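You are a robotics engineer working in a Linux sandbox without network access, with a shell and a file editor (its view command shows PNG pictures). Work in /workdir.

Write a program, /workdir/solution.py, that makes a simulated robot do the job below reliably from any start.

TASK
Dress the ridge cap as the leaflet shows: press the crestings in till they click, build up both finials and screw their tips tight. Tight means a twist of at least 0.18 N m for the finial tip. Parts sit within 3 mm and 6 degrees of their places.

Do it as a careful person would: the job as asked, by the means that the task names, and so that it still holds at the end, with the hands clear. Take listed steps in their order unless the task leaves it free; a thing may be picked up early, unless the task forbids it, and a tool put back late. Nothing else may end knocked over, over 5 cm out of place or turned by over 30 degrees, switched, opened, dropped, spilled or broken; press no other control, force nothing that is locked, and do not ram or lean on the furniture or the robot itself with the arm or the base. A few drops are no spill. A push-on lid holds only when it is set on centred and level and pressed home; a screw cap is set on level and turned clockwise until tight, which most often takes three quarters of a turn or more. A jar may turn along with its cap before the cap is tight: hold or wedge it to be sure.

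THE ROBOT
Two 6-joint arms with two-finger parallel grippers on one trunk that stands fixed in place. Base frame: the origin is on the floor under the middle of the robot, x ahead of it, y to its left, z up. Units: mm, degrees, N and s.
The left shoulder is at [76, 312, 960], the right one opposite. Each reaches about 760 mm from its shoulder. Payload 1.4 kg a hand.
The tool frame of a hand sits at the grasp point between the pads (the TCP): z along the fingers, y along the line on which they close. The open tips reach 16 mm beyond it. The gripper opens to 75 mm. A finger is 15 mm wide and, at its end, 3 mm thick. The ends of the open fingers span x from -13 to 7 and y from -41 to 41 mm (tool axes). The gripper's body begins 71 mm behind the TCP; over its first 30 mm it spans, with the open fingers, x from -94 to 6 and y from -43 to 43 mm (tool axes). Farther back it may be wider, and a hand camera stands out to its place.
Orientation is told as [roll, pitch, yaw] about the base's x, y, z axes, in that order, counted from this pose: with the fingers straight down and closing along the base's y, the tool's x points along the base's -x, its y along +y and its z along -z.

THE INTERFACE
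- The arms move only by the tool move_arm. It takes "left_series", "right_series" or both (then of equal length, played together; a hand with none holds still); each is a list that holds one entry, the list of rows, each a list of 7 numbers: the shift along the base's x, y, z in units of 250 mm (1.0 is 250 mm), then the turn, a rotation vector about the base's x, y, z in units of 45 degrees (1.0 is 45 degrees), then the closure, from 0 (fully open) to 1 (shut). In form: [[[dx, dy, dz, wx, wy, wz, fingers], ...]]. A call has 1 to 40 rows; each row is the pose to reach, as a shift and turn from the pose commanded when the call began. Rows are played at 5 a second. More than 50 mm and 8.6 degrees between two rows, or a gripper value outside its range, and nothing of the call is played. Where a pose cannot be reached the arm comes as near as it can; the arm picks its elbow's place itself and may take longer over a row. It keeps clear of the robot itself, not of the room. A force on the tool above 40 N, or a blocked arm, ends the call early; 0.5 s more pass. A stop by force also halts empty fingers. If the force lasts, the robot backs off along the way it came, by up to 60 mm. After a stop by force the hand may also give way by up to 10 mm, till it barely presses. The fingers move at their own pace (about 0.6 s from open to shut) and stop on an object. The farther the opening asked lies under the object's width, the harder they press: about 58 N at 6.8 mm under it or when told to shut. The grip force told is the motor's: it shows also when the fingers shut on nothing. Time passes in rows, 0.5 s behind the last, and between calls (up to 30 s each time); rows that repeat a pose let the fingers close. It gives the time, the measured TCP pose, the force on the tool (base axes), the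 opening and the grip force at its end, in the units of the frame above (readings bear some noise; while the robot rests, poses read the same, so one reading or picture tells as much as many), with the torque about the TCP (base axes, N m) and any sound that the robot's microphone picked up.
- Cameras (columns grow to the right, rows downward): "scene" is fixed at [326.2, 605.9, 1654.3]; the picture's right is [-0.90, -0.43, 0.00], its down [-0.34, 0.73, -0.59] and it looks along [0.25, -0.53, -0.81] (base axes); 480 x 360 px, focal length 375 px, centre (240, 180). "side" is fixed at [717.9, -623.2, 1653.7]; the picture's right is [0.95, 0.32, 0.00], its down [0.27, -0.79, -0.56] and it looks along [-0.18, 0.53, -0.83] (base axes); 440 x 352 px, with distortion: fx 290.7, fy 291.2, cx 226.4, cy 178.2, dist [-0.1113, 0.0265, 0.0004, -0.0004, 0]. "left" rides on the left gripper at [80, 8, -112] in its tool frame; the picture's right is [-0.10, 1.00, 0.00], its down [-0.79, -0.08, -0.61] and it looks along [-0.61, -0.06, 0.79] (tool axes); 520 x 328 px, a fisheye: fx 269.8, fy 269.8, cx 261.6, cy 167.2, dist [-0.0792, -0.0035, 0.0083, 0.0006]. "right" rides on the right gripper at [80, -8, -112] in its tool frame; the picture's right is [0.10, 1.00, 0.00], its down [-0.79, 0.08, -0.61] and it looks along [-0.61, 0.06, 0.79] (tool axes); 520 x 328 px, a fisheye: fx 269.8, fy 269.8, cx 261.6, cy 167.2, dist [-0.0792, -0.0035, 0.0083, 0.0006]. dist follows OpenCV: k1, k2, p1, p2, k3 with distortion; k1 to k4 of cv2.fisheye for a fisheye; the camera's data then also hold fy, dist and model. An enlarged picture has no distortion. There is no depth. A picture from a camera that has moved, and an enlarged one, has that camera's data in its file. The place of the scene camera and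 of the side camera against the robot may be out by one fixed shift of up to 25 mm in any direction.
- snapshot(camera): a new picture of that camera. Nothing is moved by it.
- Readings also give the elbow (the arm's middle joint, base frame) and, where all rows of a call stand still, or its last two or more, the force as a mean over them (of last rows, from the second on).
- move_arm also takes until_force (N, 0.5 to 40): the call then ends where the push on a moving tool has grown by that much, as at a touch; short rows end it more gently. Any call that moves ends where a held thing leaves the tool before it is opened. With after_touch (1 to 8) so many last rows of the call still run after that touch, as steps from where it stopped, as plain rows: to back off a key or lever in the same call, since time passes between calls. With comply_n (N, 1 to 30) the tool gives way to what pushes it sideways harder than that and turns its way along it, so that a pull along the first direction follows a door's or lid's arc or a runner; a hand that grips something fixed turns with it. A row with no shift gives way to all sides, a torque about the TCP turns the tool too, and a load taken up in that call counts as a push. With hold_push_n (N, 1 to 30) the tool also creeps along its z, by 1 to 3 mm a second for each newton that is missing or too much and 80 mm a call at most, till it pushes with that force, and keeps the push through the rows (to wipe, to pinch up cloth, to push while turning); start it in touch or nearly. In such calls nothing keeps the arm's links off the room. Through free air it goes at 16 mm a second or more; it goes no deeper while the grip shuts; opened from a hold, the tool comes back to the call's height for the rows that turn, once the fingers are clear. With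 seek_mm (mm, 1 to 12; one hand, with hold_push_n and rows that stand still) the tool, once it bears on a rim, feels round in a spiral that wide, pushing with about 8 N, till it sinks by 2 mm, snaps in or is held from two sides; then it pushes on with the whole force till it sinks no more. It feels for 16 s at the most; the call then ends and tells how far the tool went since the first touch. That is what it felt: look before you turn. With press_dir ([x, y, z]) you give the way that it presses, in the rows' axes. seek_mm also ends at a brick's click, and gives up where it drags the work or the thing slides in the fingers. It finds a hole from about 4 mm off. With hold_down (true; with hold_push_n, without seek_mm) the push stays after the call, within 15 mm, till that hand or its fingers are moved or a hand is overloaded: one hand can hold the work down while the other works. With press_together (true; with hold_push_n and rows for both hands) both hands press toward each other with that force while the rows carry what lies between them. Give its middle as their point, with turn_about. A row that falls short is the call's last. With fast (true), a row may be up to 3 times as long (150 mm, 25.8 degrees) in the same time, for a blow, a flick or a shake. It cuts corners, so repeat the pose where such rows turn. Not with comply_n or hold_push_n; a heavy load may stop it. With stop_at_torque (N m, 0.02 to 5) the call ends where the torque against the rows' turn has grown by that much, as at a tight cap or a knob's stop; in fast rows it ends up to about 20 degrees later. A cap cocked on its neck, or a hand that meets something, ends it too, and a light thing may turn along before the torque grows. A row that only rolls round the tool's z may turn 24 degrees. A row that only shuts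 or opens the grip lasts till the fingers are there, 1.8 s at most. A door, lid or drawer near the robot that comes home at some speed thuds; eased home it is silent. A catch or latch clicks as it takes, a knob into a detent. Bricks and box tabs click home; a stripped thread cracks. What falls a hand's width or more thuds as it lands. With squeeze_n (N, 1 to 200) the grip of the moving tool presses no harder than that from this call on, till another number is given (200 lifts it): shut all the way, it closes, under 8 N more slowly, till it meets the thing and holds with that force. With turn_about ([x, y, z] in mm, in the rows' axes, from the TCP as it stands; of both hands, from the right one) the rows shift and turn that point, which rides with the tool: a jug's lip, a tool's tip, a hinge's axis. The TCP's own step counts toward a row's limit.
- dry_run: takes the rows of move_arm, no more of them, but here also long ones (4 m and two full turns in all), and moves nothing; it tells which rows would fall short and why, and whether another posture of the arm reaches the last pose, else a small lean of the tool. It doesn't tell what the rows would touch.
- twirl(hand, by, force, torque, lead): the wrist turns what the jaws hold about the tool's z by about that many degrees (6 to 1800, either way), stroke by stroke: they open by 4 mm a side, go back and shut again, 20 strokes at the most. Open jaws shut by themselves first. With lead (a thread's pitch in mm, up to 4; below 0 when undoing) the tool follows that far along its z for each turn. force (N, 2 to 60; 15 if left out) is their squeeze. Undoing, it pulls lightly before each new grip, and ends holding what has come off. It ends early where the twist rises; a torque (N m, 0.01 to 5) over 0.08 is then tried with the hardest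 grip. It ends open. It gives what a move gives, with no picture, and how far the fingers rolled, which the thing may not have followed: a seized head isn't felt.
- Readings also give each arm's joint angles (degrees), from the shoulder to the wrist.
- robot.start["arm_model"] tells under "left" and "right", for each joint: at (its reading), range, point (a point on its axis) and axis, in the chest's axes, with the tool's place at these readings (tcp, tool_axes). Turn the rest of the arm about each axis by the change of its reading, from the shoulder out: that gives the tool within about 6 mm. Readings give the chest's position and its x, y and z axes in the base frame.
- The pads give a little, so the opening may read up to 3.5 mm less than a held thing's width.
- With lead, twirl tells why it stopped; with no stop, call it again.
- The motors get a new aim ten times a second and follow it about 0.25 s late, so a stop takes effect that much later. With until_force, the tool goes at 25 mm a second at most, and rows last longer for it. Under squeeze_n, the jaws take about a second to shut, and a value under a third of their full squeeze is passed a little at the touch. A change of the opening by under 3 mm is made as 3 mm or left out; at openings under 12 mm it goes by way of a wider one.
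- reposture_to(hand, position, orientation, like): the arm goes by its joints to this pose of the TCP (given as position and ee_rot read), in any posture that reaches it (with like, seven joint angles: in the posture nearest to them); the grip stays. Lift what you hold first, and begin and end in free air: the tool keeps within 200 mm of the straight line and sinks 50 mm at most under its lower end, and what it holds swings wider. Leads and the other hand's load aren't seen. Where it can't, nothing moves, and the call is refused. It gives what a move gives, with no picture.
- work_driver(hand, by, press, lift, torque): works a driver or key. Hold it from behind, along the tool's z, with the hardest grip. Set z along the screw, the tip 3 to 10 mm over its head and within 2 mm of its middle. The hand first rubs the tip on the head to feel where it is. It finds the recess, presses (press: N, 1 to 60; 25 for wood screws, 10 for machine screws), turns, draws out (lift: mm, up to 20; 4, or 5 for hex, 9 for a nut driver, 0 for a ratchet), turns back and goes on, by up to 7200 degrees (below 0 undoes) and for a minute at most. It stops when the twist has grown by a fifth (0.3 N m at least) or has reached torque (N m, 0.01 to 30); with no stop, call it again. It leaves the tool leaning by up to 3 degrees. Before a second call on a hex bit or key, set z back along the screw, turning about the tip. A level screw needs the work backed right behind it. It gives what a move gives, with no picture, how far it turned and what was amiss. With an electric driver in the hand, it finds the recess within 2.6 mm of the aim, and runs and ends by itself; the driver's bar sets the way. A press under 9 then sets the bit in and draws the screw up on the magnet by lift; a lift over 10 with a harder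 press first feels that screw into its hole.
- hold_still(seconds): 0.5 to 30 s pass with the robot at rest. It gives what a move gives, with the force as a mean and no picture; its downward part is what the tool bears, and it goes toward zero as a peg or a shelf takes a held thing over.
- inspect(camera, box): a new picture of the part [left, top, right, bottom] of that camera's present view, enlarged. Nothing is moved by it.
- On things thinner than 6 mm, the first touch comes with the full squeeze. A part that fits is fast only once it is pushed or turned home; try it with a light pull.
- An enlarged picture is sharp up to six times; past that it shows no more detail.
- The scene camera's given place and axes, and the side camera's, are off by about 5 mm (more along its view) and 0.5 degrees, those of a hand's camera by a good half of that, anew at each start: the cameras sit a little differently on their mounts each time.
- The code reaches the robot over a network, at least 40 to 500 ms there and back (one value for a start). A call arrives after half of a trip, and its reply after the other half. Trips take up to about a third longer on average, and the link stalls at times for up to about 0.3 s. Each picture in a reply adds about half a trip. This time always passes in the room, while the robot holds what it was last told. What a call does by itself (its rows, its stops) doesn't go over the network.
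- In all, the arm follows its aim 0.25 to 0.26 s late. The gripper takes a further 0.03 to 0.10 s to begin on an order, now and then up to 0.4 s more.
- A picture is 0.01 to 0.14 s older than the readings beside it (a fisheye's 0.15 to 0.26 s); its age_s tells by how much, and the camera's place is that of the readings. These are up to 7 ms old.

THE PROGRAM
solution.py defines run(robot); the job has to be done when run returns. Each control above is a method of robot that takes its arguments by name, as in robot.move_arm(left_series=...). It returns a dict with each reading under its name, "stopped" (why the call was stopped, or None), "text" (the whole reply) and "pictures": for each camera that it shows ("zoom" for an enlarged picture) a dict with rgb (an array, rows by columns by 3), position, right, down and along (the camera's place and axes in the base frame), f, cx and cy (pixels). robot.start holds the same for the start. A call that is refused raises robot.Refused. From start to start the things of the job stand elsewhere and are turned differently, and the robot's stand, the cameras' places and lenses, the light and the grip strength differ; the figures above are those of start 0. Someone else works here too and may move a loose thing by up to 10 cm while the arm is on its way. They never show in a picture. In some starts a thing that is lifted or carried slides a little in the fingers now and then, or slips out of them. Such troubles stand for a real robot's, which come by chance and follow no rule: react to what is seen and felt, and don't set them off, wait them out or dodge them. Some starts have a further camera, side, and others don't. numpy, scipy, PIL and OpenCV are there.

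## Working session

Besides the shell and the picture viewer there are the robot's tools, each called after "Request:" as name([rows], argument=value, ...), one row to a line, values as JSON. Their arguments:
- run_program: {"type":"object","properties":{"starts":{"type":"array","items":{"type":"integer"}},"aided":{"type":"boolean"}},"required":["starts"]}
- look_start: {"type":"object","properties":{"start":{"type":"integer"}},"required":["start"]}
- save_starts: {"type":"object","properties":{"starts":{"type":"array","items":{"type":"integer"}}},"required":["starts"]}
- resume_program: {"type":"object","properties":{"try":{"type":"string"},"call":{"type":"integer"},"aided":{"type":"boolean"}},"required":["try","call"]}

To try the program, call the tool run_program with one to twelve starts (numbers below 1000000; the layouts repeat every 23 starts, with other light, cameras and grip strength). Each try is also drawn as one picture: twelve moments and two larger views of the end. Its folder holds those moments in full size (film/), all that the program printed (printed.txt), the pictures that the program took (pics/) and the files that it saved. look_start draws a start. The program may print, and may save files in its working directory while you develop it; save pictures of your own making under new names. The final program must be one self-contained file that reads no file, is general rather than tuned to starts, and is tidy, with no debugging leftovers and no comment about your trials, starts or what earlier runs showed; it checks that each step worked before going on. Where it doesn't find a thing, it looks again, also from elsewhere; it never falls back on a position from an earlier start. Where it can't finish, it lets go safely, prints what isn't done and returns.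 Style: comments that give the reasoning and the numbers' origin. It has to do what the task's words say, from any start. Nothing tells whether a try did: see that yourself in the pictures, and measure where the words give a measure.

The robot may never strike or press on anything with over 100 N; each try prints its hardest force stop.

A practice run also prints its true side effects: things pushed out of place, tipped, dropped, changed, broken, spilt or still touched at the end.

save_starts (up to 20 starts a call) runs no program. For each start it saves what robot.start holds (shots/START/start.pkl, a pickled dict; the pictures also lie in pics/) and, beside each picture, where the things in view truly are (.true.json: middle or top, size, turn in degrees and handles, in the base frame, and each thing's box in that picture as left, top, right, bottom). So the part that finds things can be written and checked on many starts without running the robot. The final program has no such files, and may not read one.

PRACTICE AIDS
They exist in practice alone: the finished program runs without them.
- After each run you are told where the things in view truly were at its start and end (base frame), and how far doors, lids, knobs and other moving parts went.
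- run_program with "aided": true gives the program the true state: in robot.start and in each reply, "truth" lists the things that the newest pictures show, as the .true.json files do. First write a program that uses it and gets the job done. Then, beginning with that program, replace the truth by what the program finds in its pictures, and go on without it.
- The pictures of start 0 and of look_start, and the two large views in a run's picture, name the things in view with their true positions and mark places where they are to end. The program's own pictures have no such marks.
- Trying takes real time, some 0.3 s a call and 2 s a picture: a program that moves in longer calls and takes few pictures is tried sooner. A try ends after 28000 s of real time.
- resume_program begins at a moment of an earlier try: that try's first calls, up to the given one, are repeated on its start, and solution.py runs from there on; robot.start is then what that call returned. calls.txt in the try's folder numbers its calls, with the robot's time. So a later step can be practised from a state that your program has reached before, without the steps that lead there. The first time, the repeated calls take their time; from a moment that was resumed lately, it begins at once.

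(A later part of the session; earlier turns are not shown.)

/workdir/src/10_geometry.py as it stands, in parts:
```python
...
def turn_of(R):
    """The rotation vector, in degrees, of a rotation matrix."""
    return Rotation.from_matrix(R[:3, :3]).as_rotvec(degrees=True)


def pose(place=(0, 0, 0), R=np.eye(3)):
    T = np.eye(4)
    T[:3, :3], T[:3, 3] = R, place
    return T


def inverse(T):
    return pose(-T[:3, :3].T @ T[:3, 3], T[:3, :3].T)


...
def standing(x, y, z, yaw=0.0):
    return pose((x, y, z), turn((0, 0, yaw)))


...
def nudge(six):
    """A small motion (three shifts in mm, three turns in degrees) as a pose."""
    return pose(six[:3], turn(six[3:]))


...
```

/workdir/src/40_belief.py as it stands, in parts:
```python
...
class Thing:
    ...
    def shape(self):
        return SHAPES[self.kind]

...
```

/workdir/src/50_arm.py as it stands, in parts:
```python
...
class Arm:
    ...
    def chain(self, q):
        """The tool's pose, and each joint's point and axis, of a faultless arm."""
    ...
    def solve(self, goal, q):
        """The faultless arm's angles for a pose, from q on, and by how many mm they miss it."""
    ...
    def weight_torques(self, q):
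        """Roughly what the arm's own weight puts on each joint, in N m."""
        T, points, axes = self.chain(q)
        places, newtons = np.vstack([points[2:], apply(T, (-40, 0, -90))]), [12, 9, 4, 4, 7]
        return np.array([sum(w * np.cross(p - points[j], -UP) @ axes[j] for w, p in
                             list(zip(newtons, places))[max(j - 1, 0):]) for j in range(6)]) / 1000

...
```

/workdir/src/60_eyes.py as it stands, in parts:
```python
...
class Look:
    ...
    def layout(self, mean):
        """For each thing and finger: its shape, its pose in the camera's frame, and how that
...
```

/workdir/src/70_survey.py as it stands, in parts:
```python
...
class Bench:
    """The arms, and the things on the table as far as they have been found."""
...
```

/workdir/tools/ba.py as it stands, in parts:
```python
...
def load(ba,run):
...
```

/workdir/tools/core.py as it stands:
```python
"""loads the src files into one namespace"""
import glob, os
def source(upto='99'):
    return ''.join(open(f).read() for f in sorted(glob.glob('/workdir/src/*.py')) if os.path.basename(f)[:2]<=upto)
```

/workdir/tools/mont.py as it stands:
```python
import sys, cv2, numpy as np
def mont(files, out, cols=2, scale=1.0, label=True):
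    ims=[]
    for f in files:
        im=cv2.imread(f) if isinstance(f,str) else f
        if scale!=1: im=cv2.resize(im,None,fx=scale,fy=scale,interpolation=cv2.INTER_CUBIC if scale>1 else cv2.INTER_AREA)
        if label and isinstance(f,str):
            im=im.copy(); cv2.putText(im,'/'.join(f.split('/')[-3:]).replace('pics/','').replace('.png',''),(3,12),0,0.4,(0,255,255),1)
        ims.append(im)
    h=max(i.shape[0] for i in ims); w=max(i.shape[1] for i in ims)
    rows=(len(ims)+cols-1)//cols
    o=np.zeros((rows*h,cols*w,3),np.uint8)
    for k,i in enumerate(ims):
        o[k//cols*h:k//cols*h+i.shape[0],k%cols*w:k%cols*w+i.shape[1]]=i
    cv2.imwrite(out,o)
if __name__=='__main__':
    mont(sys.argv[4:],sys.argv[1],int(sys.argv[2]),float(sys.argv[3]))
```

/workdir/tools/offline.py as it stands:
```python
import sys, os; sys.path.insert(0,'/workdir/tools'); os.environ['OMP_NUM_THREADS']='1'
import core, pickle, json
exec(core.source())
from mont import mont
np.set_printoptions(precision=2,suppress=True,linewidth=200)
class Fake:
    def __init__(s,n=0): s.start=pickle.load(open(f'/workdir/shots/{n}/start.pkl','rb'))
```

Request:
run_program(starts=[0,4,9], aided=true)

```text
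start 0: the program ran to its end; ended at 222 s after 160 calls; force stops 0; side effects: none; picture: runs/011_start0/film.png
truly, at the start (base frame, mm): end hood middle [773.0, 346.0, 767.0], turned 68.0 degrees; weather washer middle [454.0, 254.0, 744.0], turned 76.0 degrees; finial pedestal middle [571.0, 234.0, 758.0], turned 84.0 degrees; finial globe middle [560.0, 321.0, 762.0], turned 56.0 degrees; finial collar middle [453.0, 318.0, 746.0], turned 77.0 degrees; end hood middle [676.0, -370.0, 767.0], turned -94.0 degrees; weather washer middle [650.0, -468.0, 744.0], turned -98.0 degrees; finial pedestal middle [459.0, -441.0, 758.0], turned -117.0 degrees; finial globe middle [574.0, -339.0, 762.0], turned -76.0 degrees; finial collar middle [494.0, -323.0, 746.0], turned -77.0 degrees; lily cresting middle [527.0, 68.0, 793.0], turned -97.0 degrees; clover cresting middle [518.0, -4.0, 783.0], turned -97.0 degrees; ring cresting middle [536.0, 139.0, 774.0], turned -97.0 degrees; finial tip middle [538.0, 441.0, 779.0], turned -117.0 degrees; lily cresting middle [514.0, -238.0, 793.0], turned -99.0 degrees; clover cresting middle [537.0, -96.0, 783.0], turned -99.0 degrees
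truly, at the end (base frame, mm): end hood middle [773.0, 346.0, 767.0], turned 68.0 degrees; weather washer middle [454.0, 254.0, 744.0], turned 76.0 degrees; finial pedestal middle [571.0, 234.0, 758.0], turned 84.0 degrees; finial globe middle [560.0, 321.0, 762.0], turned 56.0 degrees; finial collar middle [453.0, 318.0, 746.0], turned 77.0 degrees; end hood middle [676.0, -370.0, 767.0], turned -94.0 degrees; weather washer middle [650.0, -468.0, 744.0], turned -98.0 degrees; finial pedestal middle [459.0, -441.0, 758.0], turned -117.0 degrees; finial globe middle [574.0, -339.0, 762.0], turned -76.0 degrees; finial collar middle [494.0, -323.0, 746.0], turned -77.0 degrees; lily cresting middle [527.0, 68.0, 793.0], turned -97.0 degrees; clover cresting middle [518.0, -4.0, 783.0], turned -97.0 degrees; ring cresting middle [536.0, 139.0, 774.0], turned -97.0 degrees; finial tip middle [538.0, 441.0, 779.0], turned -117.0 degrees; lily cresting middle [514.0, -238.0, 793.0], turned -99.0 degrees; clover cresting middle [537.0, -96.0, 783.0], turned -99.0 degrees
missing [] 228

start 4: the program ran to its end; ended at 259 s after 162 calls; force stops 0; side effects: none; picture: runs/011_start4/film.png
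truly, at the start (base frame, mm): end hood middle [792.0, 262.0, 767.0], turned 76.0 degrees; weather washer middle [474.0, 231.0, 744.0], turned 71.0 degrees; finial pedestal middle [576.0, 282.0, 758.0], turned 81.0 degrees; finial globe middle [639.0, 364.0, 762.0], turned 103.0 degrees; finial collar middle [459.0, 306.0, 746.0], turned 58.0 degrees; end hood middle [811.0, -459.0, 767.0], turned -58.0 degrees; weather washer middle [555.0, -495.0, 744.0], turned -68.0 degrees; finial pedestal middle [460.0, -403.0, 758.0], turned -82.0 degrees; finial globe middle [635.0, -377.0, 762.0], turned -66.0 degrees; finial collar middle [509.0, -331.0, 746.0], turned -54.0 degrees; lily cresting middle [479.0, 89.0, 793.0], turned -70.0 degrees; clover cresting middle [504.0, 22.0, 783.0], turned -70.0 degrees; ring cresting middle [455.0, 157.0, 774.0], turned -70.0 degrees; finial tip middle [560.0, 399.0, 779.0], turned -99.0 degrees; lily cresting middle [504.0, -229.0, 793.0], turned -80.0 degrees; clover cresting middle [478.0, -87.0, 783.0], turned -80.0 degrees
truly, at the end (base frame, mm): end hood middle [792.0, 262.0, 767.0], turned 76.0 degrees; weather washer middle [474.0, 231.0, 744.0], turned 71.0 degrees; finial pedestal middle [576.0, 282.0, 758.0], turned 81.0 degrees; finial globe middle [639.0, 364.0, 762.0], turned 103.0 degrees; finial collar middle [459.0, 306.0, 746.0], turned 58.0 degrees; end hood middle [811.0, -459.0, 767.0], turned -58.0 degrees; weather washer middle [555.0, -495.0, 744.0], turned -68.0 degrees; finial pedestal middle [460.0, -403.0, 758.0], turned -82.0 degrees; finial globe middle [635.0, -377.0, 762.0], turned -66.0 degrees; finial collar middle [509.0, -331.0, 746.0], turned -54.0 degrees; lily cresting middle [479.0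, 89.0, 793.0], turned -70.0 degrees; clover cresting middle [504.0, 22.0, 783.0], turned -70.0 degrees; ring cresting middle [455.0, 157.0, 774.0], turned -70.0 degrees; finial tip middle [560.0, 399.0, 779.0], turned -99.0 degrees; lily cresting middle [504.0, -229.0, 793.0], turned -80.0 degrees; clover cresting middle [478.0, -87.0, 783.0], turned -80.0 degrees
missing [] 257

start 9: the program ran to its end; ended at 218 s after 157 calls; force stops 0; side effects: none; picture: runs/011_start9/film.png
truly, at the start (base frame, mm): end hood middle [718.0, 359.0, 767.0], turned 87.0 degrees; weather washer middle [468.0, 210.0, 744.0], turned 58.0 degrees; finial pedestal middle [551.0, 127.0, 758.0], turned 101.0 degrees; finial globe middle [570.0, 368.0, 762.0], turned 111.0 degrees; finial collar middle [527.0, 241.0, 746.0], turned 83.0 degrees; end hood middle [799.0, -425.0, 767.0], turned -110.0 degrees; weather washer middle [618.0, -515.0, 744.0], turned -121.0 degrees; finial pedestal middle [459.0, -445.0, 758.0], turned -93.0 degrees; finial globe middle [558.0, -332.0, 762.0], turned -123.0 degrees; finial collar middle [585.0, -400.0, 746.0], turned -86.0 degrees; lily cresting middle [474.0, 64.0, 793.0], turned -94.0 degrees; clover cresting middle [470.0, -8.0, 783.0], turned -94.0 degrees; ring cresting middle [479.0, 136.0, 774.0], turned -94.0 degrees; finial tip middle [458.0, 376.0, 779.0], turned -88.0 degrees; lily cresting middle [471.0, -228.0, 793.0], turned -115.0 degrees; clover cresting middle [533.0, -98.0, 783.0], turned -115.0 degrees
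truly, at the end (base frame, mm): end hood middle [718.0, 359.0, 767.0], turned 87.0 degrees; weather washer middle [468.0, 210.0, 744.0], turned 58.0 degrees; finial pedestal middle [551.0, 127.0, 758.0], turned 101.0 degrees; finial globe middle [570.0, 368.0, 762.0], turned 111.0 degrees; finial collar middle [527.0, 241.0, 746.0], turned 83.0 degrees; end hood middle [799.0, -425.0, 767.0], turned -110.0 degrees; weather washer middle [618.0, -515.0, 744.0], turned -121.0 degrees; finial pedestal middle [459.0, -445.0, 758.0], turned -93.0 degrees; finial globe middle [558.0, -332.0, 762.0], turned -123.0 degrees; finial collar middle [585.0, -400.0, 746.0], turned -86.0 degrees; lily cresting middle [474.0, 64.0, 793.0], turned -94.0 degrees; clover cresting middle [470.0, -8.0, 783.0], turned -94.0 degrees; ring cresting middle [479.0, 136.0, 774.0], turned -94.0 degrees; finial tip middle [458.0, 376.0, 779.0], turned -88.0 degrees; lily cresting middle [471.0, -228.0, 793.0], turned -115.0 degrees; clover cresting middle [533.0, -98.0, 783.0], turned -115.0 degrees
missing [] 230
```

```bash
cd /workdir; for s in 0 4 9; do grep -v 'fit [lr]' runs/011_start$s/log.txt | tail -22 | cut -c1-250; done; grep 'fit' runs/011_start0/log.txt | cut -c1-110 | tail -32
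```

```text
[54 79s] right off [-0.42 -0.31  0.16  1.19 -1.07  0.99] sag [ 0.   -0.02  0.01  0.04 -0.    0.  ] play [ 0.    0.    0.   -0.01 -0.01 -0.01] base [-0.53 -1.09 -1.31] mount [-2.46 -2.68  1.9   0.09 -0.12  0.  ] lead [-0.34 -0.9  -1.18 -0.88 -0.84 -1.
[160 228s]     ridge [663.22 -47.51 739.97] yaw 90.4 
[160 228s]     hood [758.   335.46 739.99] yaw 69.2 ('err', array([-9.71,  3.2 ,  0.08]), 68.0)
[160 228s]     globe [550.   323.53 740.24] yaw -0.0 ('err', array([-9.96,  2.54,  0.24]), 56.0)
[160 228s]     lily [518.42  69.52 759.61] yaw 83.1 ('err', array([-8.56,  1.49, -0.39]), -97.0)
[160 228s]     clover [509.42  -1.99 759.74] yaw 83.0 ('err', array([-8.53,  2.01,  0.84]), -97.0)
[160 228s]     ring [527.25 140.88 759.41] yaw 83.2 ('err', array([-8.73,  1.86, -0.24]), -97.0)
[160 228s]     washer [444.5  256.18 740.28] yaw -0.0 ('err', array([-9.5 ,  2.19,  0.28]), 76.0)
[160 228s]     collar [442.22 320.24 740.29] yaw -0.0 ('err', array([-10.78,   2.24,   0.29]), 77.0)
[160 228s]     tip [526.4  444.46 740.56] yaw -0.0 ('err', array([-11.69,   3.4 ,   1.06]), -117.0)
[160 228s]     pedestal [561.6  236.79 740.02] yaw -0.0 ('err', array([-9.42,  2.82,  0.02]), 84.0)
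[160 228s]     hood [ 673.27 -352.47  740.23] yaw -94.5 ('err', array([-3.91,  2.84,  0.32]), -94.0)
[160 228s]     globe [ 568.48 -337.01  740.71] yaw -0.0 ('err', array([-5.5 ,  1.98,  0.71]), -76.0)
[160 228s]     pedestal [ 454.42 -440.81  740.31] yaw 0.0 ('err', array([-4.58,  0.2 ,  0.31]), -117.0)
[160 228s]     lily [ 507.99 -236.44  759.87] yaw 81.1 ('err', array([-5.94,  1.58, -0.13]), -99.0)
[160 228s]     tip [ 522.11 -417.49  740.5 ] yaw -0.0 
[160 228s]     washer [ 646.54 -466.5   739.83] yaw 0.0 ('err', array([-3.45,  1.49, -0.17]), -98.0)
[160 228s]     clover [530.18 -94.18 759.58] yaw 81.1 ('err', array([-6.83,  1.81,  0.68]), -99.0)
[160 228s]     ring [ 518.94 -165.32  759.7 ] yaw 81.1 
[160 228s]     collar [ 489.15 -321.13  740.6 ] yaw 0.0 ('err', array([-4.84,  1.87,  0.6 ]), -77.0)
[160 228s] left off [ 0.14 -0.35 -0.12  2.85  0.86 -4.45] sag [ 0.    0.08 -0.02  0.03  0.03  0.  ] play [-0.04  0.   -0.01  0.01 -0.05 -0.06] base [-1.26 -2.27  1.2 ] mount [ 0.73 -4.78 -0.08  0.17  0.    0.13] lead [-0.15 -0.82 -1.45 -1.55 -0.85 -0
[160 228s] right off [-0.07 -0.38  0.11  1.13 -1.03  1.76] sag [0.   0.02 0.01 0.23 0.08 0.  ] play [-0.04 -0.   -0.   -0.04 -0.05 -0.05] base [-1.8  -1.65  1.02] mount [-2.49 -2.68  1.9   0.09 -0.11 -0.  ] lead [-0.51 -1.44 -1.41 -1.26 -1.09 -0.97  
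[56 91s] right off [-0.84 -0.91  0.19  0.01 -0.59  0.66] sag [ 0.   -0.07  0.01 -0.01 -0.01  0.  ] play [ 0.02  0.   -0.    0.   -0.    0.02] base [-2.42 -0.83 -5.32] mount [-0.44 -0.98 -3.38 -0.05  0.08 -0.07] lead [-0.27 -1.03 -1.34 -1.15 -0.92 -1.
[162 257s]     ridge [669.59 -55.7  739.93] yaw 89.8 
[162 257s]     pedestal [577.19 278.07 740.15] yaw 0.0 ('err', array([ 1.16, -3.94,  0.15]), 81.0)
[162 257s]     globe [640.46 358.96 740.01] yaw 0.0 ('err', array([ 1.5 , -5.02,  0.01]), 103.0)
[162 257s]     clover [503.38  17.22 759.81] yaw 109.4 ('err', array([-0.63, -4.79,  0.91]), -70.0)
[162 257s]     tip [561.52 395.05 740.43] yaw -0.0 ('err', array([ 1.44, -4.04,  0.93]), -99.0)
[162 257s]     clover [477.23 -91.62 760.  ] yaw 100.2 ('err', array([-0.76, -4.62,  1.1 ]), -80.0)
[162 257s]     hood [789.78 241.75 739.03] yaw 75.6 ('err', array([ 1.53, -6.02, -0.87]), 76.0)
[162 257s]     washer [475.02 227.06 739.98] yaw -0.0 ('err', array([ 1.02, -3.94, -0.02]), 71.0)
[162 257s]     lily [479.26  85.01 760.07] yaw 109.6 ('err', array([ 0.33, -4.03,  0.07]), -70.0)
[162 257s]     ring [455.15 153.26 759.9 ] yaw 109.7 ('err', array([ 0.15, -3.75,  0.25]), -70.0)
[162 257s]     collar [459.82 302.24 740.67] yaw 0.0 ('err', array([ 0.82, -3.75,  0.67]), 58.0)
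[162 257s]     ring [ 489.89 -162.4   759.95] yaw 100.2 
[162 257s]     globe [ 633.51 -381.68  740.35] yaw 0.0 ('err', array([-1.46, -4.69,  0.35]), -66.0)
[162 257s]     tip [ 532.47 -403.9   740.59] yaw 0.0 
[162 257s]     collar [ 506.96 -335.42  740.91] yaw 0.0 ('err', array([-2.04, -4.42,  0.91]), -54.0)
[162 257s]     pedestal [ 458.27 -407.59  740.77] yaw -0.0 ('err', array([-1.74, -4.59,  0.77]), -82.0)
[162 257s]     lily [ 502.62 -233.3   759.91] yaw 99.9 ('err', array([-1.28, -4.26, -0.09]), -80.0)
[162 257s]     washer [ 552.97 -500.59  740.23] yaw 0.0 ('err', array([-2.02, -5.6 ,  0.23]), -68.0)
[162 257s]     hood [ 801.4  -453.02  739.69] yaw -58.3 ('err', array([-1.78, -6.53, -0.23]), -58.0)
[162 257s] left off [ 0.71 -0.39  0.35 -1.    1.02  1.33] sag [ 0.    0.01  0.02  0.07  0.02 -0.  ] play [-0.01 -0.    0.   -0.01 -0.04 -0.05] base [-1.58 -0.94  3.93] mount [-4.14 -2.68 -2.8   0.07  0.21  0.06] lead [-0.15 -0.73 -1.01 -1.13 -0.71 -0
[162 257s] right off [-0.5  -1.06  0.4  -1.36 -0.43  1.1 ] sag [ 0.    0.03  0.04  0.05 -0.07  0.  ] play [-0.01 -0.01 -0.   -0.02 -0.02 -0.02] base [-5.65 -2.32  1.8 ] mount [-0.4  -1.06 -3.43 -0.1   0.07 -0.08] lead [-0.26 -1.43 -1.2  -1.1  -0.94 -
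[51 74s] right off [-0.3  -1.22  0.37 -0.45  0.08 -1.22] sag [ 0.   -0.09  0.03  0.01 -0.01  0.  ] play [ 0.02  0.    0.   -0.01 -0.    0.  ] base [-2.95 -0.81 -8.26] mount [-1.27  1.38 -4.66  0.06  0.03  0.14] lead [-0.31 -0.97 -1.24 -0.85 -0.79 -0.
[157 230s]     ridge [667.25 -51.48 739.94] yaw 90.3 
[157 230s]     hood [712.86 343.69 739.67] yaw 87.8 ('err', array([-4.48, -0.6 , -0.23]), 87.0)
[157 230s]     pedestal [547.07 125.28 740.14] yaw -0.0 ('err', array([-3.94, -1.73,  0.14]), 101.0)
[157 230s]     globe [564.68 366.91 740.13] yaw -0.0 ('err', array([-5.29, -1.06,  0.13]), 111.0)
[157 230s]     lily [470.17  61.76 759.68] yaw 86.8 ('err', array([-3.77, -2.28, -0.32]), -94.0)
[157 230s]     clover [466.04 -10.14 759.63] yaw 86.7 ('err', array([-3.95, -2.15,  0.73]), -94.0)
[157 230s]     ring [473.88 133.45 759.41] yaw 86.9 ('err', array([-5.07, -2.57, -0.24]), -94.0)
[157 230s]     collar [521.74 239.1  740.04] yaw 0.0 ('err', array([-5.25, -1.9 ,  0.04]), 83.0)
[157 230s]     lily [ 468.78 -229.44  760.08] yaw 65.0 ('err', array([-2.16, -1.42,  0.08]), -115.0)
[157 230s]     washer [463.06 208.36 739.91] yaw -0.0 ('err', array([-4.93, -1.63, -0.09]), 58.0)
[157 230s]     tip [451.92 374.93 740.48] yaw -0.0 ('err', array([-6.13, -1.12,  0.98]), -88.0)
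[157 230s]     clover [529.52 -99.2  759.57] yaw 65.1 ('err', array([-3.5 , -1.2 ,  0.67]), -115.0)
[157 230s]     ring [ 499.25 -164.35  759.64] yaw 65.1 
[157 230s]     hood [ 803.63 -412.13  740.15] yaw -110.4 ('err', array([-0.53, -1.04,  0.19]), -110.0)
[157 230s]     globe [ 555.86 -333.59  740.85] yaw 0.0 ('err', array([-2.11, -1.6 ,  0.85]), -123.0)
[157 230s]     tip [ 649.65 -366.85  740.46] yaw 0.0 
[157 230s]     collar [ 583.98 -401.08  740.41] yaw 0.0 ('err', array([-1.02, -1.07,  0.41]), -86.0)
[157 230s]     pedestal [ 459.   -447.52  740.48] yaw 0.0 ('err', array([-0.01, -2.52,  0.48]), -93.0)
[157 230s]     washer [ 618.04 -517.31  740.24] yaw 0.0 ('err', array([ 0.05, -2.32,  0.24]), -121.0)
[157 230s] left off [ 0.03  0.26 -0.5   3.15  0.43 -0.38] sag [ 0.    0.05 -0.04  0.03  0.08  0.  ] play [-0.04 -0.   -0.01  0.03 -0.06 -0.08] base [ 2.64 -2.35 -0.25] mount [ 0.28 -3.94  0.51  0.12  0.18  0.1 ] lead [-0.15 -0.81 -1.44 -1.2  -0.84 -0
[157 230s] right off [ 0.24 -1.45  0.54 -1.93  0.12 -1.01] sag [0.   0.02 0.05 0.11 0.01 0.  ] play [-0.01 -0.01 -0.   -0.05 -0.04 -0.03] base [-7.88 -2.64 -0.87] mount [-1.16  1.31 -4.74  0.   -0.02  0.14] lead [-0.41 -1.53 -1.26 -0.98 -0.86 -0.6   
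[96 138s]   fit l [96] d [-1.18  0.37  2.07] [-0.09 -0.2  -0.  ] ridge:0.81/66 hood:0.80/67 tip:0.72/12 pedest
[98 141s]   fit l [98] d [ 0.32 -0.88  0.1 ] [ 0.45  0.17 -0.29] ridge:0.74/191 hood:0.86/46 globe:0.85/30 lil
[100 143s]   fit l [100] d [-0.03  1.97  3.75] [-0.04 -0.35  0.22] ridge:0.87/167 hood:0.87/76 tip:0.96/18
[102 146s]   fit l [102] d [-0.72 -0.87  1.1 ] [-0.17 -0.3   0.04] ridge:0.65/185 hood:0.84/43 globe:0.86/48 l
[104 149s]   fit l [104] d [-0.58 -0.3  -2.23] [ 0.28  0.3  -0.05] ridge:0.80/282 hood:0.82/54 globe:0.82/11 l
[106 151s]   fit l [106] d [-1.15 -0.92  1.53] [-0.25 -0.26 -0.03] ridge:0.74/250 hood:0.77/59 globe:0.87/47 l
[109 155s]   fit r [109] d [-1.3  -0.62 -2.79] [ 0.08  0.7  -0.19] ridge:0.81/294 hood:0.84/33 globe:0.94/17 l
[111 157s]   fit r [111] d [-1.37 -0.41  1.99] [0.3  0.29 0.09] ridge:0.80/312 hood:0.81/34 globe:0.62/10 lily
[113 160s]   fit r [113] d [-1.24 -0.04 -1.39] [-0.04  0.21 -0.06] ridge:0.78/214 hood:0.85/27 globe:0.89/24 l
[115 163s]   fit r [115] d [-2.4  -1.38  1.12] [ 0.08  0.6  -0.14] ridge:0.77/280 hood:0.75/30 globe:0.83/14 l
[117 166s]   fit r [117] d [-1.83  3.43 -2.11] [0.15 0.11 0.46] ridge:0.72/210 hood:0.93/14 globe:0.97/24 lily
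[119 169s]   fit r [119] d [-0.98 -1.27 -1.3 ] [0.05 0.23 0.03] ridge:0.79/201 hood:0.86/42 globe:0.85/26 lily
[121 172s]   fit r [121] d [-2.01  3.08 -1.64] [-0.04  0.12  0.06] ridge:0.75/197 hood:0.92/25 globe:0.94/26 l
[123 176s]   fit r [123] d [-0.53 -1.87 -1.23] [0.03 0.33 0.11] ridge:0.82/214 hood:0.87/46 lily:0.73/93 clove
[125 179s]   fit r [125] d [-2.14  2.29 -0.31] [0.05 0.16 0.24] ridge:0.82/340 hood:0.91/43 globe:0.78/23 lily
[127 181s]   fit r [127] d [-1.43 -2.    1.15] [-0.12  0.27 -0.02] ridge:0.72/167 hood:0.90/35 globe:0.69/21 l
[129 184s]   fit r [129] d [ 1.01  0.14 -1.49] [ 0.13 -0.02  0.35] ridge:0.77/214 hood:0.90/42 hood:0.91/48 wa
[131 188s]   fit r [131] d [-0.7   0.29  0.88] [0.33 0.08 0.1 ] ridge:0.72/199 hood:0.74/51 globe:0.83/37 lily
[133 190s]   fit r [133] d [ 0.66 -0.6   0.84] [-0.02 -0.15  0.01] ridge:0.79/347 hood:0.89/34 hood:0.81/45 cl
[135 192s]   fit r [135] d [-1.36  1.01  0.92] [0.13 0.43 0.16] ridge:0.74/316 hood:0.86/28 globe:0.72/17 lily
[137 195s]   fit r [137] d [-0.39  0.79  0.29] [0.   0.09 0.02] ridge:0.80/227 hood:0.85/31 globe:0.76/11 lily
[139 198s]   fit r [139] d [-0.52 -1.31  0.95] [-0.11  0.23 -0.19] ridge:0.83/165 globe:0.78/18 lily:0.56/35 c
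[141 200s]   fit r [141] d [ 0.84 -0.11  0.59] [ 0.02 -0.29 -0.1 ] ridge:0.64/304 hood:0.90/22 globe:0.69/18 l
[143 204s]   fit r [143] d [-1.65  1.94 -0.74] [-0.05  0.19  0.42] ridge:0.80/197 hood:0.86/17 globe:0.76/21 l
[145 206s]   fit r [145] d [ 0.9  -0.11  0.6 ] [ 0.03 -0.2  -0.08] ridge:0.71/197 hood:0.87/33 lily:0.62/43 cl
[147 209s]   fit r [147] d [-0.36  0.17 -0.19] [0.05 0.12 0.09] ridge:0.81/157 hood:0.94/21 globe:0.77/22 lily
[149 213s]   fit r [149] d [-1.74  1.51 -1.59] [-0.03  0.1   0.13] ridge:0.77/161 hood:0.93/42 globe:0.93/24 l
[151 216s]   fit r [151] d [-1.09  0.99  0.11] [0.04 0.3  0.41] ridge:0.71/158 hood:0.88/33 globe:0.69/18 lily
[153 218s]   fit r [153] d [ 1.1  -0.59  1.23] [ 0.09 -0.24  0.09] ridge:0.80/335 hood:0.88/34 globe:0.70/20 l
[155 220s]   fit r [155] d [0.78 0.04 0.95] [-0.14 -0.02 -0.19] ridge:0.77/307 hood:0.92/29 globe:0.59/15 lily
[157 223s]   fit r [157] d [-0.3  -1.93 -0.8 ] [-0.07  0.21 -0.14] ridge:0.79/328 hood:0.90/28 globe:0.62/15 l
[159 225s]   fit r [159] d [-0.33  0.95  1.27] [0.01 0.11 0.17] ridge:0.76/273 hood:0.86/28 globe:0.74/15 lily
```

```bash
cd /workdir; cat > tools/armfit.py <<'EOF'
exec(open('/workdir/tools/offline.py').read())
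from scipy.optimize import least_squares
def data(run):
    f=Fake(); f.start=pickle.load(open(run+'/start.pkl','rb')); b=Bench(f); out={}
    L=pickle.load(open(run+'/looks.pkl','rb')); lay=pickle.load(open(run+'/layout.pkl','rb'))
    for r in L[::1]:
        if not r['views'][0][1].get('model') or 'ridge' not in r['quality'] or len(r['things'])<10: continue
        # re-express in the frame of the final ridge
        k,slot,guess,_,_=r['things'][0]; T=guess@nudge(r['mean'][slot])
        out.setdefault(r['arm'],[]).append((r['q'],r['way'],standing(670,-50,740,90)@inverse(T)@r['tool']))
    return b,out
def feats(a,q,way,model):
    tau=a.weight_torques(q); F=[np.eye(6)]
    if 's' in model: F.append(np.diag(tau)[:,1:5])
    if 'p' in model: F.append(np.diag(way))
    if 'g' in model: F.append(np.diag(np.tanh(tau/0.15))[:,3:])
    if 'k' in model: F.append(np.diag((q-[0,35,65,40,90,0])/50))
    return np.hstack(F)
for run in sys.argv[1:]:
    b,D=data(run)
    for a in b.arms:
        d=D[a.name]
        for model in ('','s','sp','spg','spk'):
            F=[feats(a,q,w,model) for q,w,T in d]; n=F[0].shape[1]
            def res(x,raw=False):
                o=[]
                for f,(q,w,T) in zip(F,d):
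                    P=nudge(x[n:n+6])@a.chain(q+f@x[:n])[0]@pose(x[n+6:])
                    o.append(np.r_[T[:3,3]-P[:3,3],turn_of(T@inverse(P))])
                if raw: return np.array(o)
                return np.r_[(np.array(o)*[1,1,1,5,5,5]).ravel(),x[:n]/3,x[n:n+6]/[3,3,3,.1,.1,.3],x[n+6:]/1]
            x=least_squares(res,np.zeros(n+9),loss='soft_l1').x
            print(run[-6:],a.name,model.ljust(4),res(x,True).std(0),'' if model not in('sp','spk') else '\n      '+str(x))
EOF
python3 tools/armfit.py runs/011_start0 runs/011_start4 runs/011_start9
```

```text
start0 left      [3.45 1.7  7.53 0.36 1.26 0.3 ] 
start0 left s    [3.4  1.7  7.39 0.36 1.23 0.28] 
start0 left sp   [3.4  1.33 7.3  0.34 1.23 0.2 ] 
      [ 0.23  0.47  0.98  2.81  0.78 -4.73  0.01 -0.22  0.21  0.48 -0.12 -0.03 -0.05 -0.05 -0.24 -0.16  8.78 -1.61  1.47 -0.05 -0.09 -0.2   0.55 -0.16 -0.16]
start0 left spg  [3.39 1.33 7.3  0.34 1.23 0.2 ] 
start0 left spk  [3.38 1.29 7.01 0.33 1.2  0.21] 
      [ 0.25  2.54 -0.8   2.76  0.77 -4.7  -0.14 -0.03  0.42 -2.22 -0.13 -0.01 -0.09 -0.08 -0.23 -0.13  0.04  1.61  0.46  0.42 -1.01 -0.21  7.73 -1.42  1.5  -0.05 -0.05 -0.19  0.54 -0.2   0.15]
start0 right      [1.16 1.27 0.64 0.13 0.27 0.25] 
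start0 right s    [1.19 1.28 0.61 0.11 0.2  0.24] 
start0 right sp   [1.08 1.02 0.52 0.09 0.16 0.19] 
      [-0.57 -0.12  1.13  0.68 -1.21  1.9   0.02 -0.17  0.58  0.59 -0.13 -0.02 -0.01 -0.14 -0.12 -0.13  1.87 -3.01  2.3  -0.18  0.01  0.06  0.16 -0.12  0.37]
start0 right spg  [1.08 1.02 0.52 0.09 0.16 0.19] 
start0 right spk  [0.94 1.05 0.55 0.09 0.13 0.16] 
      [-0.64 -1.9   1.26  2.03 -1.19  1.92  0.14 -0.2  -0.21  1.52 -0.13 -0.05 -0.05 -0.11 -0.13 -0.13  0.24 -0.44  0.07 -0.62  0.53  0.05  2.99 -3.03 -0.7  -0.17  0.02  0.09 -0.04  0.08  0.49]
start4 left      [0.56 1.07 0.45 0.16 0.11 0.23] 
start4 left s    [0.52 1.06 0.4  0.16 0.1  0.22] 
start4 left sp   [0.49 0.76 0.41 0.16 0.09 0.12] 
      [ 0.51  0.3   0.96 -1.77  0.92  1.32  0.01 -0.06  0.38  0.26 -0.07  0.01 -0.   -0.05 -0.18 -0.14  0.92  3.41  5.71  0.01 -0.24 -0.03 -0.35 -0.27 -0.62]
start4 left spg  [0.49 0.72 0.41 0.16 0.1  0.11] 
start4 left spk  [0.51 0.76 0.4  0.16 0.09 0.12] 
      [ 0.52  0.31  0.44 -1.39  0.92  1.32  0.   -0.02  0.22 -0.75 -0.08 -0.   -0.02 -0.05 -0.17 -0.13  0.08  0.24  0.12 -0.06 -0.38 -0.03  0.62  3.32  4.77  0.   -0.21 -0.01 -0.49 -0.26 -0.52]
start4 right      [0.63 1.37 0.6  0.08 0.14 0.19] 
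start4 right s    [0.61 1.28 0.52 0.1  0.11 0.19] 
start4 right sp   [0.59 1.04 0.45 0.07 0.1  0.15] 
      [-0.49  0.31 -0.4  -2.08 -0.76  1.14  0.03  0.08  0.38 -0.19 -0.08 -0.01  0.03 -0.   -0.12 -0.11  0.53 -1.42  4.46 -0.21 -0.44  0.01  1.05 -0.85 -0.93]
start4 right spg  [0.59 1.04 0.45 0.07 0.1  0.15] 
start4 right spk  [0.56 1.03 0.45 0.06 0.11 0.12] 
      [-0.53 -0.67 -0.31 -1.48 -0.73  1.14  0.08  0.07  0.08  1.02 -0.08 -0.03  0.01  0.   -0.12 -0.08  0.22 -0.12  0.07 -0.23  0.68 -0.09  0.35 -1.53  2.58 -0.22 -0.35 -0.    0.85 -0.7  -0.96]
start9 left      [3.17 1.93 5.43 0.31 0.96 0.34] 
start9 left s    [3.16 1.94 5.38 0.31 0.95 0.3 ] 
start9 left sp   [3.14 1.7  5.33 0.3  0.95 0.22] 
      [-0.15  0.61  0.73  2.7   0.1  -0.69  0.01 -0.17  0.38  0.46 -0.09 -0.01 -0.02  0.01 -0.22 -0.16 12.46  2.35  0.37  0.05 -0.22 -0.15  0.85 -1.48  0.14]
start9 left spg  [3.13 1.7  5.33 0.3  0.95 0.22] 
start9 left spk  [3.22 1.64 5.32 0.3  0.95 0.19] 
      [-0.15  0.41 -0.21  3.09  0.1  -0.68  0.02 -0.09  0.37 -1.35 -0.11 -0.03 -0.07 -0.03 -0.21 -0.14  0.22  0.43  0.38  0.15 -0.6  -0.1  11.46  2.49 -1.17  0.05 -0.14 -0.14  0.59 -1.58  0.41]
start9 right      [0.82 1.37 0.81 0.12 0.24 0.24] 
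start9 right s    [0.82 1.36 0.8  0.13 0.2  0.23] 
start9 right sp   [0.69 1.15 0.76 0.12 0.14 0.17] 
      [-0.09 -0.47  0.55 -2.66 -0.16 -1.01  0.03 -0.04  0.36  0.21 -0.08  0.05  0.01 -0.14 -0.15 -0.12 -6.43 -0.57  3.66 -0.17 -0.13 -0.17  1.14  0.29 -0.14]
start9 right spg  [0.7  1.15 0.76 0.12 0.14 0.17] 
start9 right spk  [0.64 1.17 0.73 0.11 0.15 0.13] 
      [-0.16 -2.67  1.51 -1.67 -0.13 -1.    0.17 -0.15 -0.19  1.82 -0.09  0.02 -0.01 -0.11 -0.16 -0.12  0.33 -0.75 -0.06 -0.55  0.9   0.12 -4.62 -0.41  0.68 -0.17 -0.11 -0.15  0.9   0.54 -0.39]
```

```bash
cd /workdir; for s in 0 9; do grep 'fit l' runs/011_start$s/log.txt | grep ridge | cut -c1-150 | head -12; done; python3 - <<'EOF'
import sys; sys.argv=sys.argv[:1]
exec(open('/workdir/tools/armfit.py').read())
for run in ('runs/011_start0','runs/011_start9'):
    b,D=data(run); a=b.arms[0]
    for q,w,T in D['left'][:14]:
        t=a.solve(T,q)[0]; print(q,w,t-q)
EOF
```

```text
[5 6s]   fit l [5] d [-1.73  0.55 -9.27] [ 2.15  1.19 -1.98] ridge:0.60/342
[6 8s]   fit l [6] d [-0.57  0.43  0.62] [ 0.12  0.08 -0.01] ridge:0.63/341
[20 28s]   fit l [20] d [-3.44 -3.53 -1.1 ] [ 0.39  0.13 -1.06] ridge:0.69/286 hood:0.86/18 globe:0.87/31 lily:0.74/64 clover:0.70/73 ring:0.75/50
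[27 39s]   fit l [27] d [-8.1   1.26  0.22] [-0.25 -0.11 -1.27] ridge:0.70/215 hood:0.73/50 globe:0.84/33 lily:0.61/46 clover:0.53/50 ring:0.71/39 was
[30 43s]   fit l [30] d [-2.43  3.99 -2.33] [ 0.3   0.39 -0.91] ridge:0.68/224 hood:0.80/67 globe:0.48/18 lily:0.59/24 ring:0.66/43 pedestal:0.66/48
[56 83s]   fit l [56] d [-12.9    3.76 -32.81] [0.92 5.45 0.21] ridge:0.69/350 hood:0.84/58 lily:0.19/66 clover:0.52/50 ring:0.14/10 hood:0.72/35 glob
[58 86s]   fit l [58] d [16.44 -8.52 30.96] [-1.24 -4.72  0.15] ridge:0.68/271 hood:0.38/26 clover:0.30/12 hood:0.88/42 globe:0.67/21 pedestal:0.71/26
[60 89s]   fit l [60] d [-2.98 -0.13 -1.73] [0.35 0.26 0.48] ridge:0.76/269 hood:0.69/38 lily:0.72/57 clover:0.58/61 ring:0.29/6 hood:0.79/26 globe:0.
[62 92s]   fit l [62] d [-3.42 -3.27 -2.36] [ 0.13  0.29 -0.14] ridge:0.65/214 hood:0.74/57 globe:0.93/49 lily:0.73/61 clover:0.65/60 ring:0.65/57 tip
[64 95s]   fit l [64] d [-1.98 -1.51  0.66] [-0.05 -0.24 -0.08] ridge:0.74/267 hood:0.85/56 globe:0.83/29 lily:0.60/59 clover:0.64/67 ring:0.72/55 tip
[66 97s]   fit l [66] d [-2.25 -2.78 -1.54] [-0.31  0.3  -0.35] ridge:0.76/232 hood:0.78/54 globe:0.89/41 lily:0.62/62 clover:0.63/61 ring:0.70/58 was
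[68 101s]   fit l [68] d [1.51 3.66 5.7 ] [ 0.26 -0.92  0.65] ridge:0.84/233 lily:0.76/47 clover:0.87/46 hood:0.74/31 globe:0.67/17 pedestal:0.64/19 l
[5 6s]   fit l [5] d [-3.22  0.41 -8.44] [ 1.1   1.68 -0.54] ridge:0.69/348
[6 7s]   fit l [6] d [-0.94  0.3   0.66] [0.01 0.19 0.03] ridge:0.68/352
[18 26s]   fit l [18] d [-1.2   1.08 -2.27] [ 0.45  0.15 -0.  ] ridge:0.70/294 hood:0.71/25 pedestal:0.77/46 globe:0.92/30 lily:0.68/61 clover:0.76/71
[25 37s]   fit l [25] d [-2.7  -2.48  1.06] [-0.43  0.14  0.01] ridge:0.74/227 hood:0.84/51 pedestal:0.73/40 globe:0.87/32 lily:0.56/46 clover:0.63/46
[27 39s]   fit l [27] d [-2.3  -0.13  1.2 ] [ 0.08  0.3  -0.11] ridge:0.74/224 hood:0.84/69 pedestal:0.80/42 globe:0.73/22
[53 78s]   fit l [53] d [-11.32   4.27 -21.65] [1.05 4.21 0.16] ridge:0.64/340 hood:0.31/10 pedestal:0.86/27 lily:0.73/61 clover:0.78/53 lily:0.61/37 
[55 81s]   fit l [55] d [17.96 -9.3  21.74] [-1.03 -3.5  -0.45] ridge:0.80/315 hood:0.81/16 clover:0.79/21 lily:0.67/55 clover:0.64/95 ring:0.74/51 ho
[57 84s]   fit l [57] d [-3.3   0.31 -1.61] [0.15 0.52 0.13] ridge:0.73/268 hood:1.00/13 lily:0.65/18 clover:0.84/17 lily:0.68/34 clover:0.62/55 ring:
[59 87s]   fit l [59] d [-2.39 -4.31 -2.85] [-0.12  0.24 -0.47] ridge:0.62/249 hood:0.74/54 pedestal:0.70/44 globe:0.87/37 lily:0.65/49 ring:0.68/57 c
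[61 90s]   fit l [61] d [-0.86 -2.21 -1.19] [-0.16 -0.25 -0.13] ridge:0.74/275 hood:0.81/61 pedestal:0.84/48 globe:0.88/39 lily:0.63/61 clover:0.71/59
[63 93s]   fit l [63] d [-1.17 -2.24 -0.23] [-0.29  0.26 -0.27] ridge:0.75/257 hood:0.79/61 pedestal:0.79/47 globe:0.87/39 lily:0.77/62 clover:0.63/54
[65 97s]   fit l [65] d [0.86 3.67 5.26] [ 0.28 -0.59  0.41] ridge:0.81/235 clover:0.66/10 lily:0.52/33 clover:0.67/52 ring:0.67/28 hood:0.82/32 globe
[-13.81  36.61  52.62  60.66  83.61  -8.72] [ 1.  1. -1. -1.  1.  1.] [ 0.25  5.24 -8.79  6.67  0.01 -5.38]
[  5.72  60.34  18.29  66.87  68.18 -26.67] [ 1.  1. -1.  1. -1. -1.] [ 0.12  1.7   3.19  3.57  0.57 -4.74]
[ 27.6   10.27 119.34  -6.59  90.95   5.53] [ 1.  1.  1. -1.  1.  1.] [-0.2   0.93 -4.4   2.7   0.29 -5.29]
[ -4.48  26.17  94.91   7.24  57.24 -17.15] [-1.  1. -1.  1. -1. -1.] [ 0.71  2.3  -3.7   4.27  1.31 -4.37]
[-17.41   8.06 136.41 -21.14  66.73  -9.84] [-1.  1.  1. -1.  1.  1.] [ 1.08  1.83 -2.25  3.49  1.06 -4.34]
[ -1.72   0.3  108.35  30.15  85.93   0.28] [ 1.  1. -1.  1.  1.  1.] [ 0.41  1.73 -2.08  3.03  0.5  -4.7 ]
[ -6.82   4.87 116.61  25.96  87.75   2.16] [-1.  1.  1. -1.  1.  1.] [ 0.79  1.77 -2.02  3.28  0.4  -4.62]
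[ -1.56  39.5   66.49  25.42  54.13 -26.3 ] [ 1.  1. -1.  1. -1. -1.] [ 0.33  2.75 -4.62  4.65  1.08 -4.31]
[-12.73  10.91 113.62  15.06  61.13 -26.55] [-1.  1.  1. -1.  1. -1.] [ 0.96  1.81 -2.2   3.1   0.87 -4.09]
[-10.14  40.3   56.64  32.91  83.07  -1.85] [ 1.  1. -1.  1.  1.  1.] [ 0.73  4.71 -7.07  5.31  0.86 -4.05]
[24.12 29.4  85.79 32.33 91.45  7.98] [ 1.  1.  1. -1.  1.  1.] [ 0.26  2.13 -3.36  4.1   0.5  -5.21]
[  9.6    5.46 118.06   8.22  76.56  -7.1 ] [-1.  1.  1. -1. -1. -1.] [ 0.42  1.99 -2.59  3.5   0.99 -4.64]
[ 13.55  13.37 107.27  19.99  95.16  13.03] [ 1.  1.  1. -1.  1.  1.] [ 0.17  1.88 -2.58  3.68  0.53 -4.95]
[ 12.89  11.09 109.42  10.17 117.52  29.51] [-1.  1.  1. -1.  1.  1.] [ 0.61  1.71 -2.42  3.57  0.3  -5.07]
[-18.58  10.47  87.63  65.22  85.11 -16.73] [-1.  1. -1.  1. -1. -1.] [ 0.17  2.28 -2.76  3.3   0.08 -0.21]
[-13.6   34.06  56.38  59.69  83.86 -11.76] [ 1.  1. -1. -1. -1.  1.] [ 0.1   3.33 -5.47  5.18  0.16 -0.49]
[  5.43  55.86  27.41  62.37  68.14 -31.7 ] [ 1.  1. -1.  1. -1. -1.] [ -0.18  10.78 -17.25  13.84   0.65  -0.77]
[ 27.94   9.23 121.35  -6.72  91.63   1.98] [ 1.  1.  1. -1.  1.  1.] [-0.5   1.87 -4.62  3.   -0.3  -1.36]
[ -4.32  24.08  98.06   5.2   58.53 -20.84] [-1.  1. -1.  1. -1. -1.] [ 0.09  2.32 -3.59  4.69  0.43 -0.69]
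[-17.21   6.51 137.72 -22.08  68.1  -13.39] [-1.  1.  1. -1.  1.  1.] [ 0.6   2.08 -2.31  3.6   0.23 -0.47]
[ -1.93  -0.73 110.34  29.51  86.13  -3.63] [ 1.  1. -1.  1.  1.  1.] [ 0.14  1.94 -1.93  2.88  0.03 -0.62]
[ -7.16   3.46 117.74  25.96  88.66  -1.61] [-1.  1.  1. -1.  1.  1.] [ 0.38  2.05 -2.32  3.44 -0.07 -0.57]
[ -1.75  38.28  67.75  25.15  54.65 -30.46] [ 1.  1. -1.  1. -1. -1.] [-0.13  2.84 -4.82  5.26  0.45 -0.71]
[-12.64   9.16 115.57  13.86  62.03 -29.97] [-1.  1.  1. -1.  1. -1.] [ 0.46  2.06 -2.49  3.63  0.33 -0.29]
[-9.67 38.78 59.51 31.2  83.92 -5.49] [ 1.  1. -1.  1.  1.  1.] [ 0.05  3.8  -5.54  5.06  0.51 -0.33]
[24.16 28.95 86.01 32.11 91.56  4.31] [ 1.  1.  1. -1.  1.  1.] [-0.24  2.25 -2.96  3.95 -0.01 -1.27]
[  9.73   3.97 118.66   8.1   77.61 -10.55] [-1.  1.  1. -1. -1. -1.] [-0.19  2.26 -2.39  3.35  0.2  -0.87]
[ 14.15  11.89 108.13  20.29  96.04   9.46] [ 1.  1.  1. -1.  1.  1.] [-0.42  2.13 -2.47  3.56 -0.17 -1.16]
```

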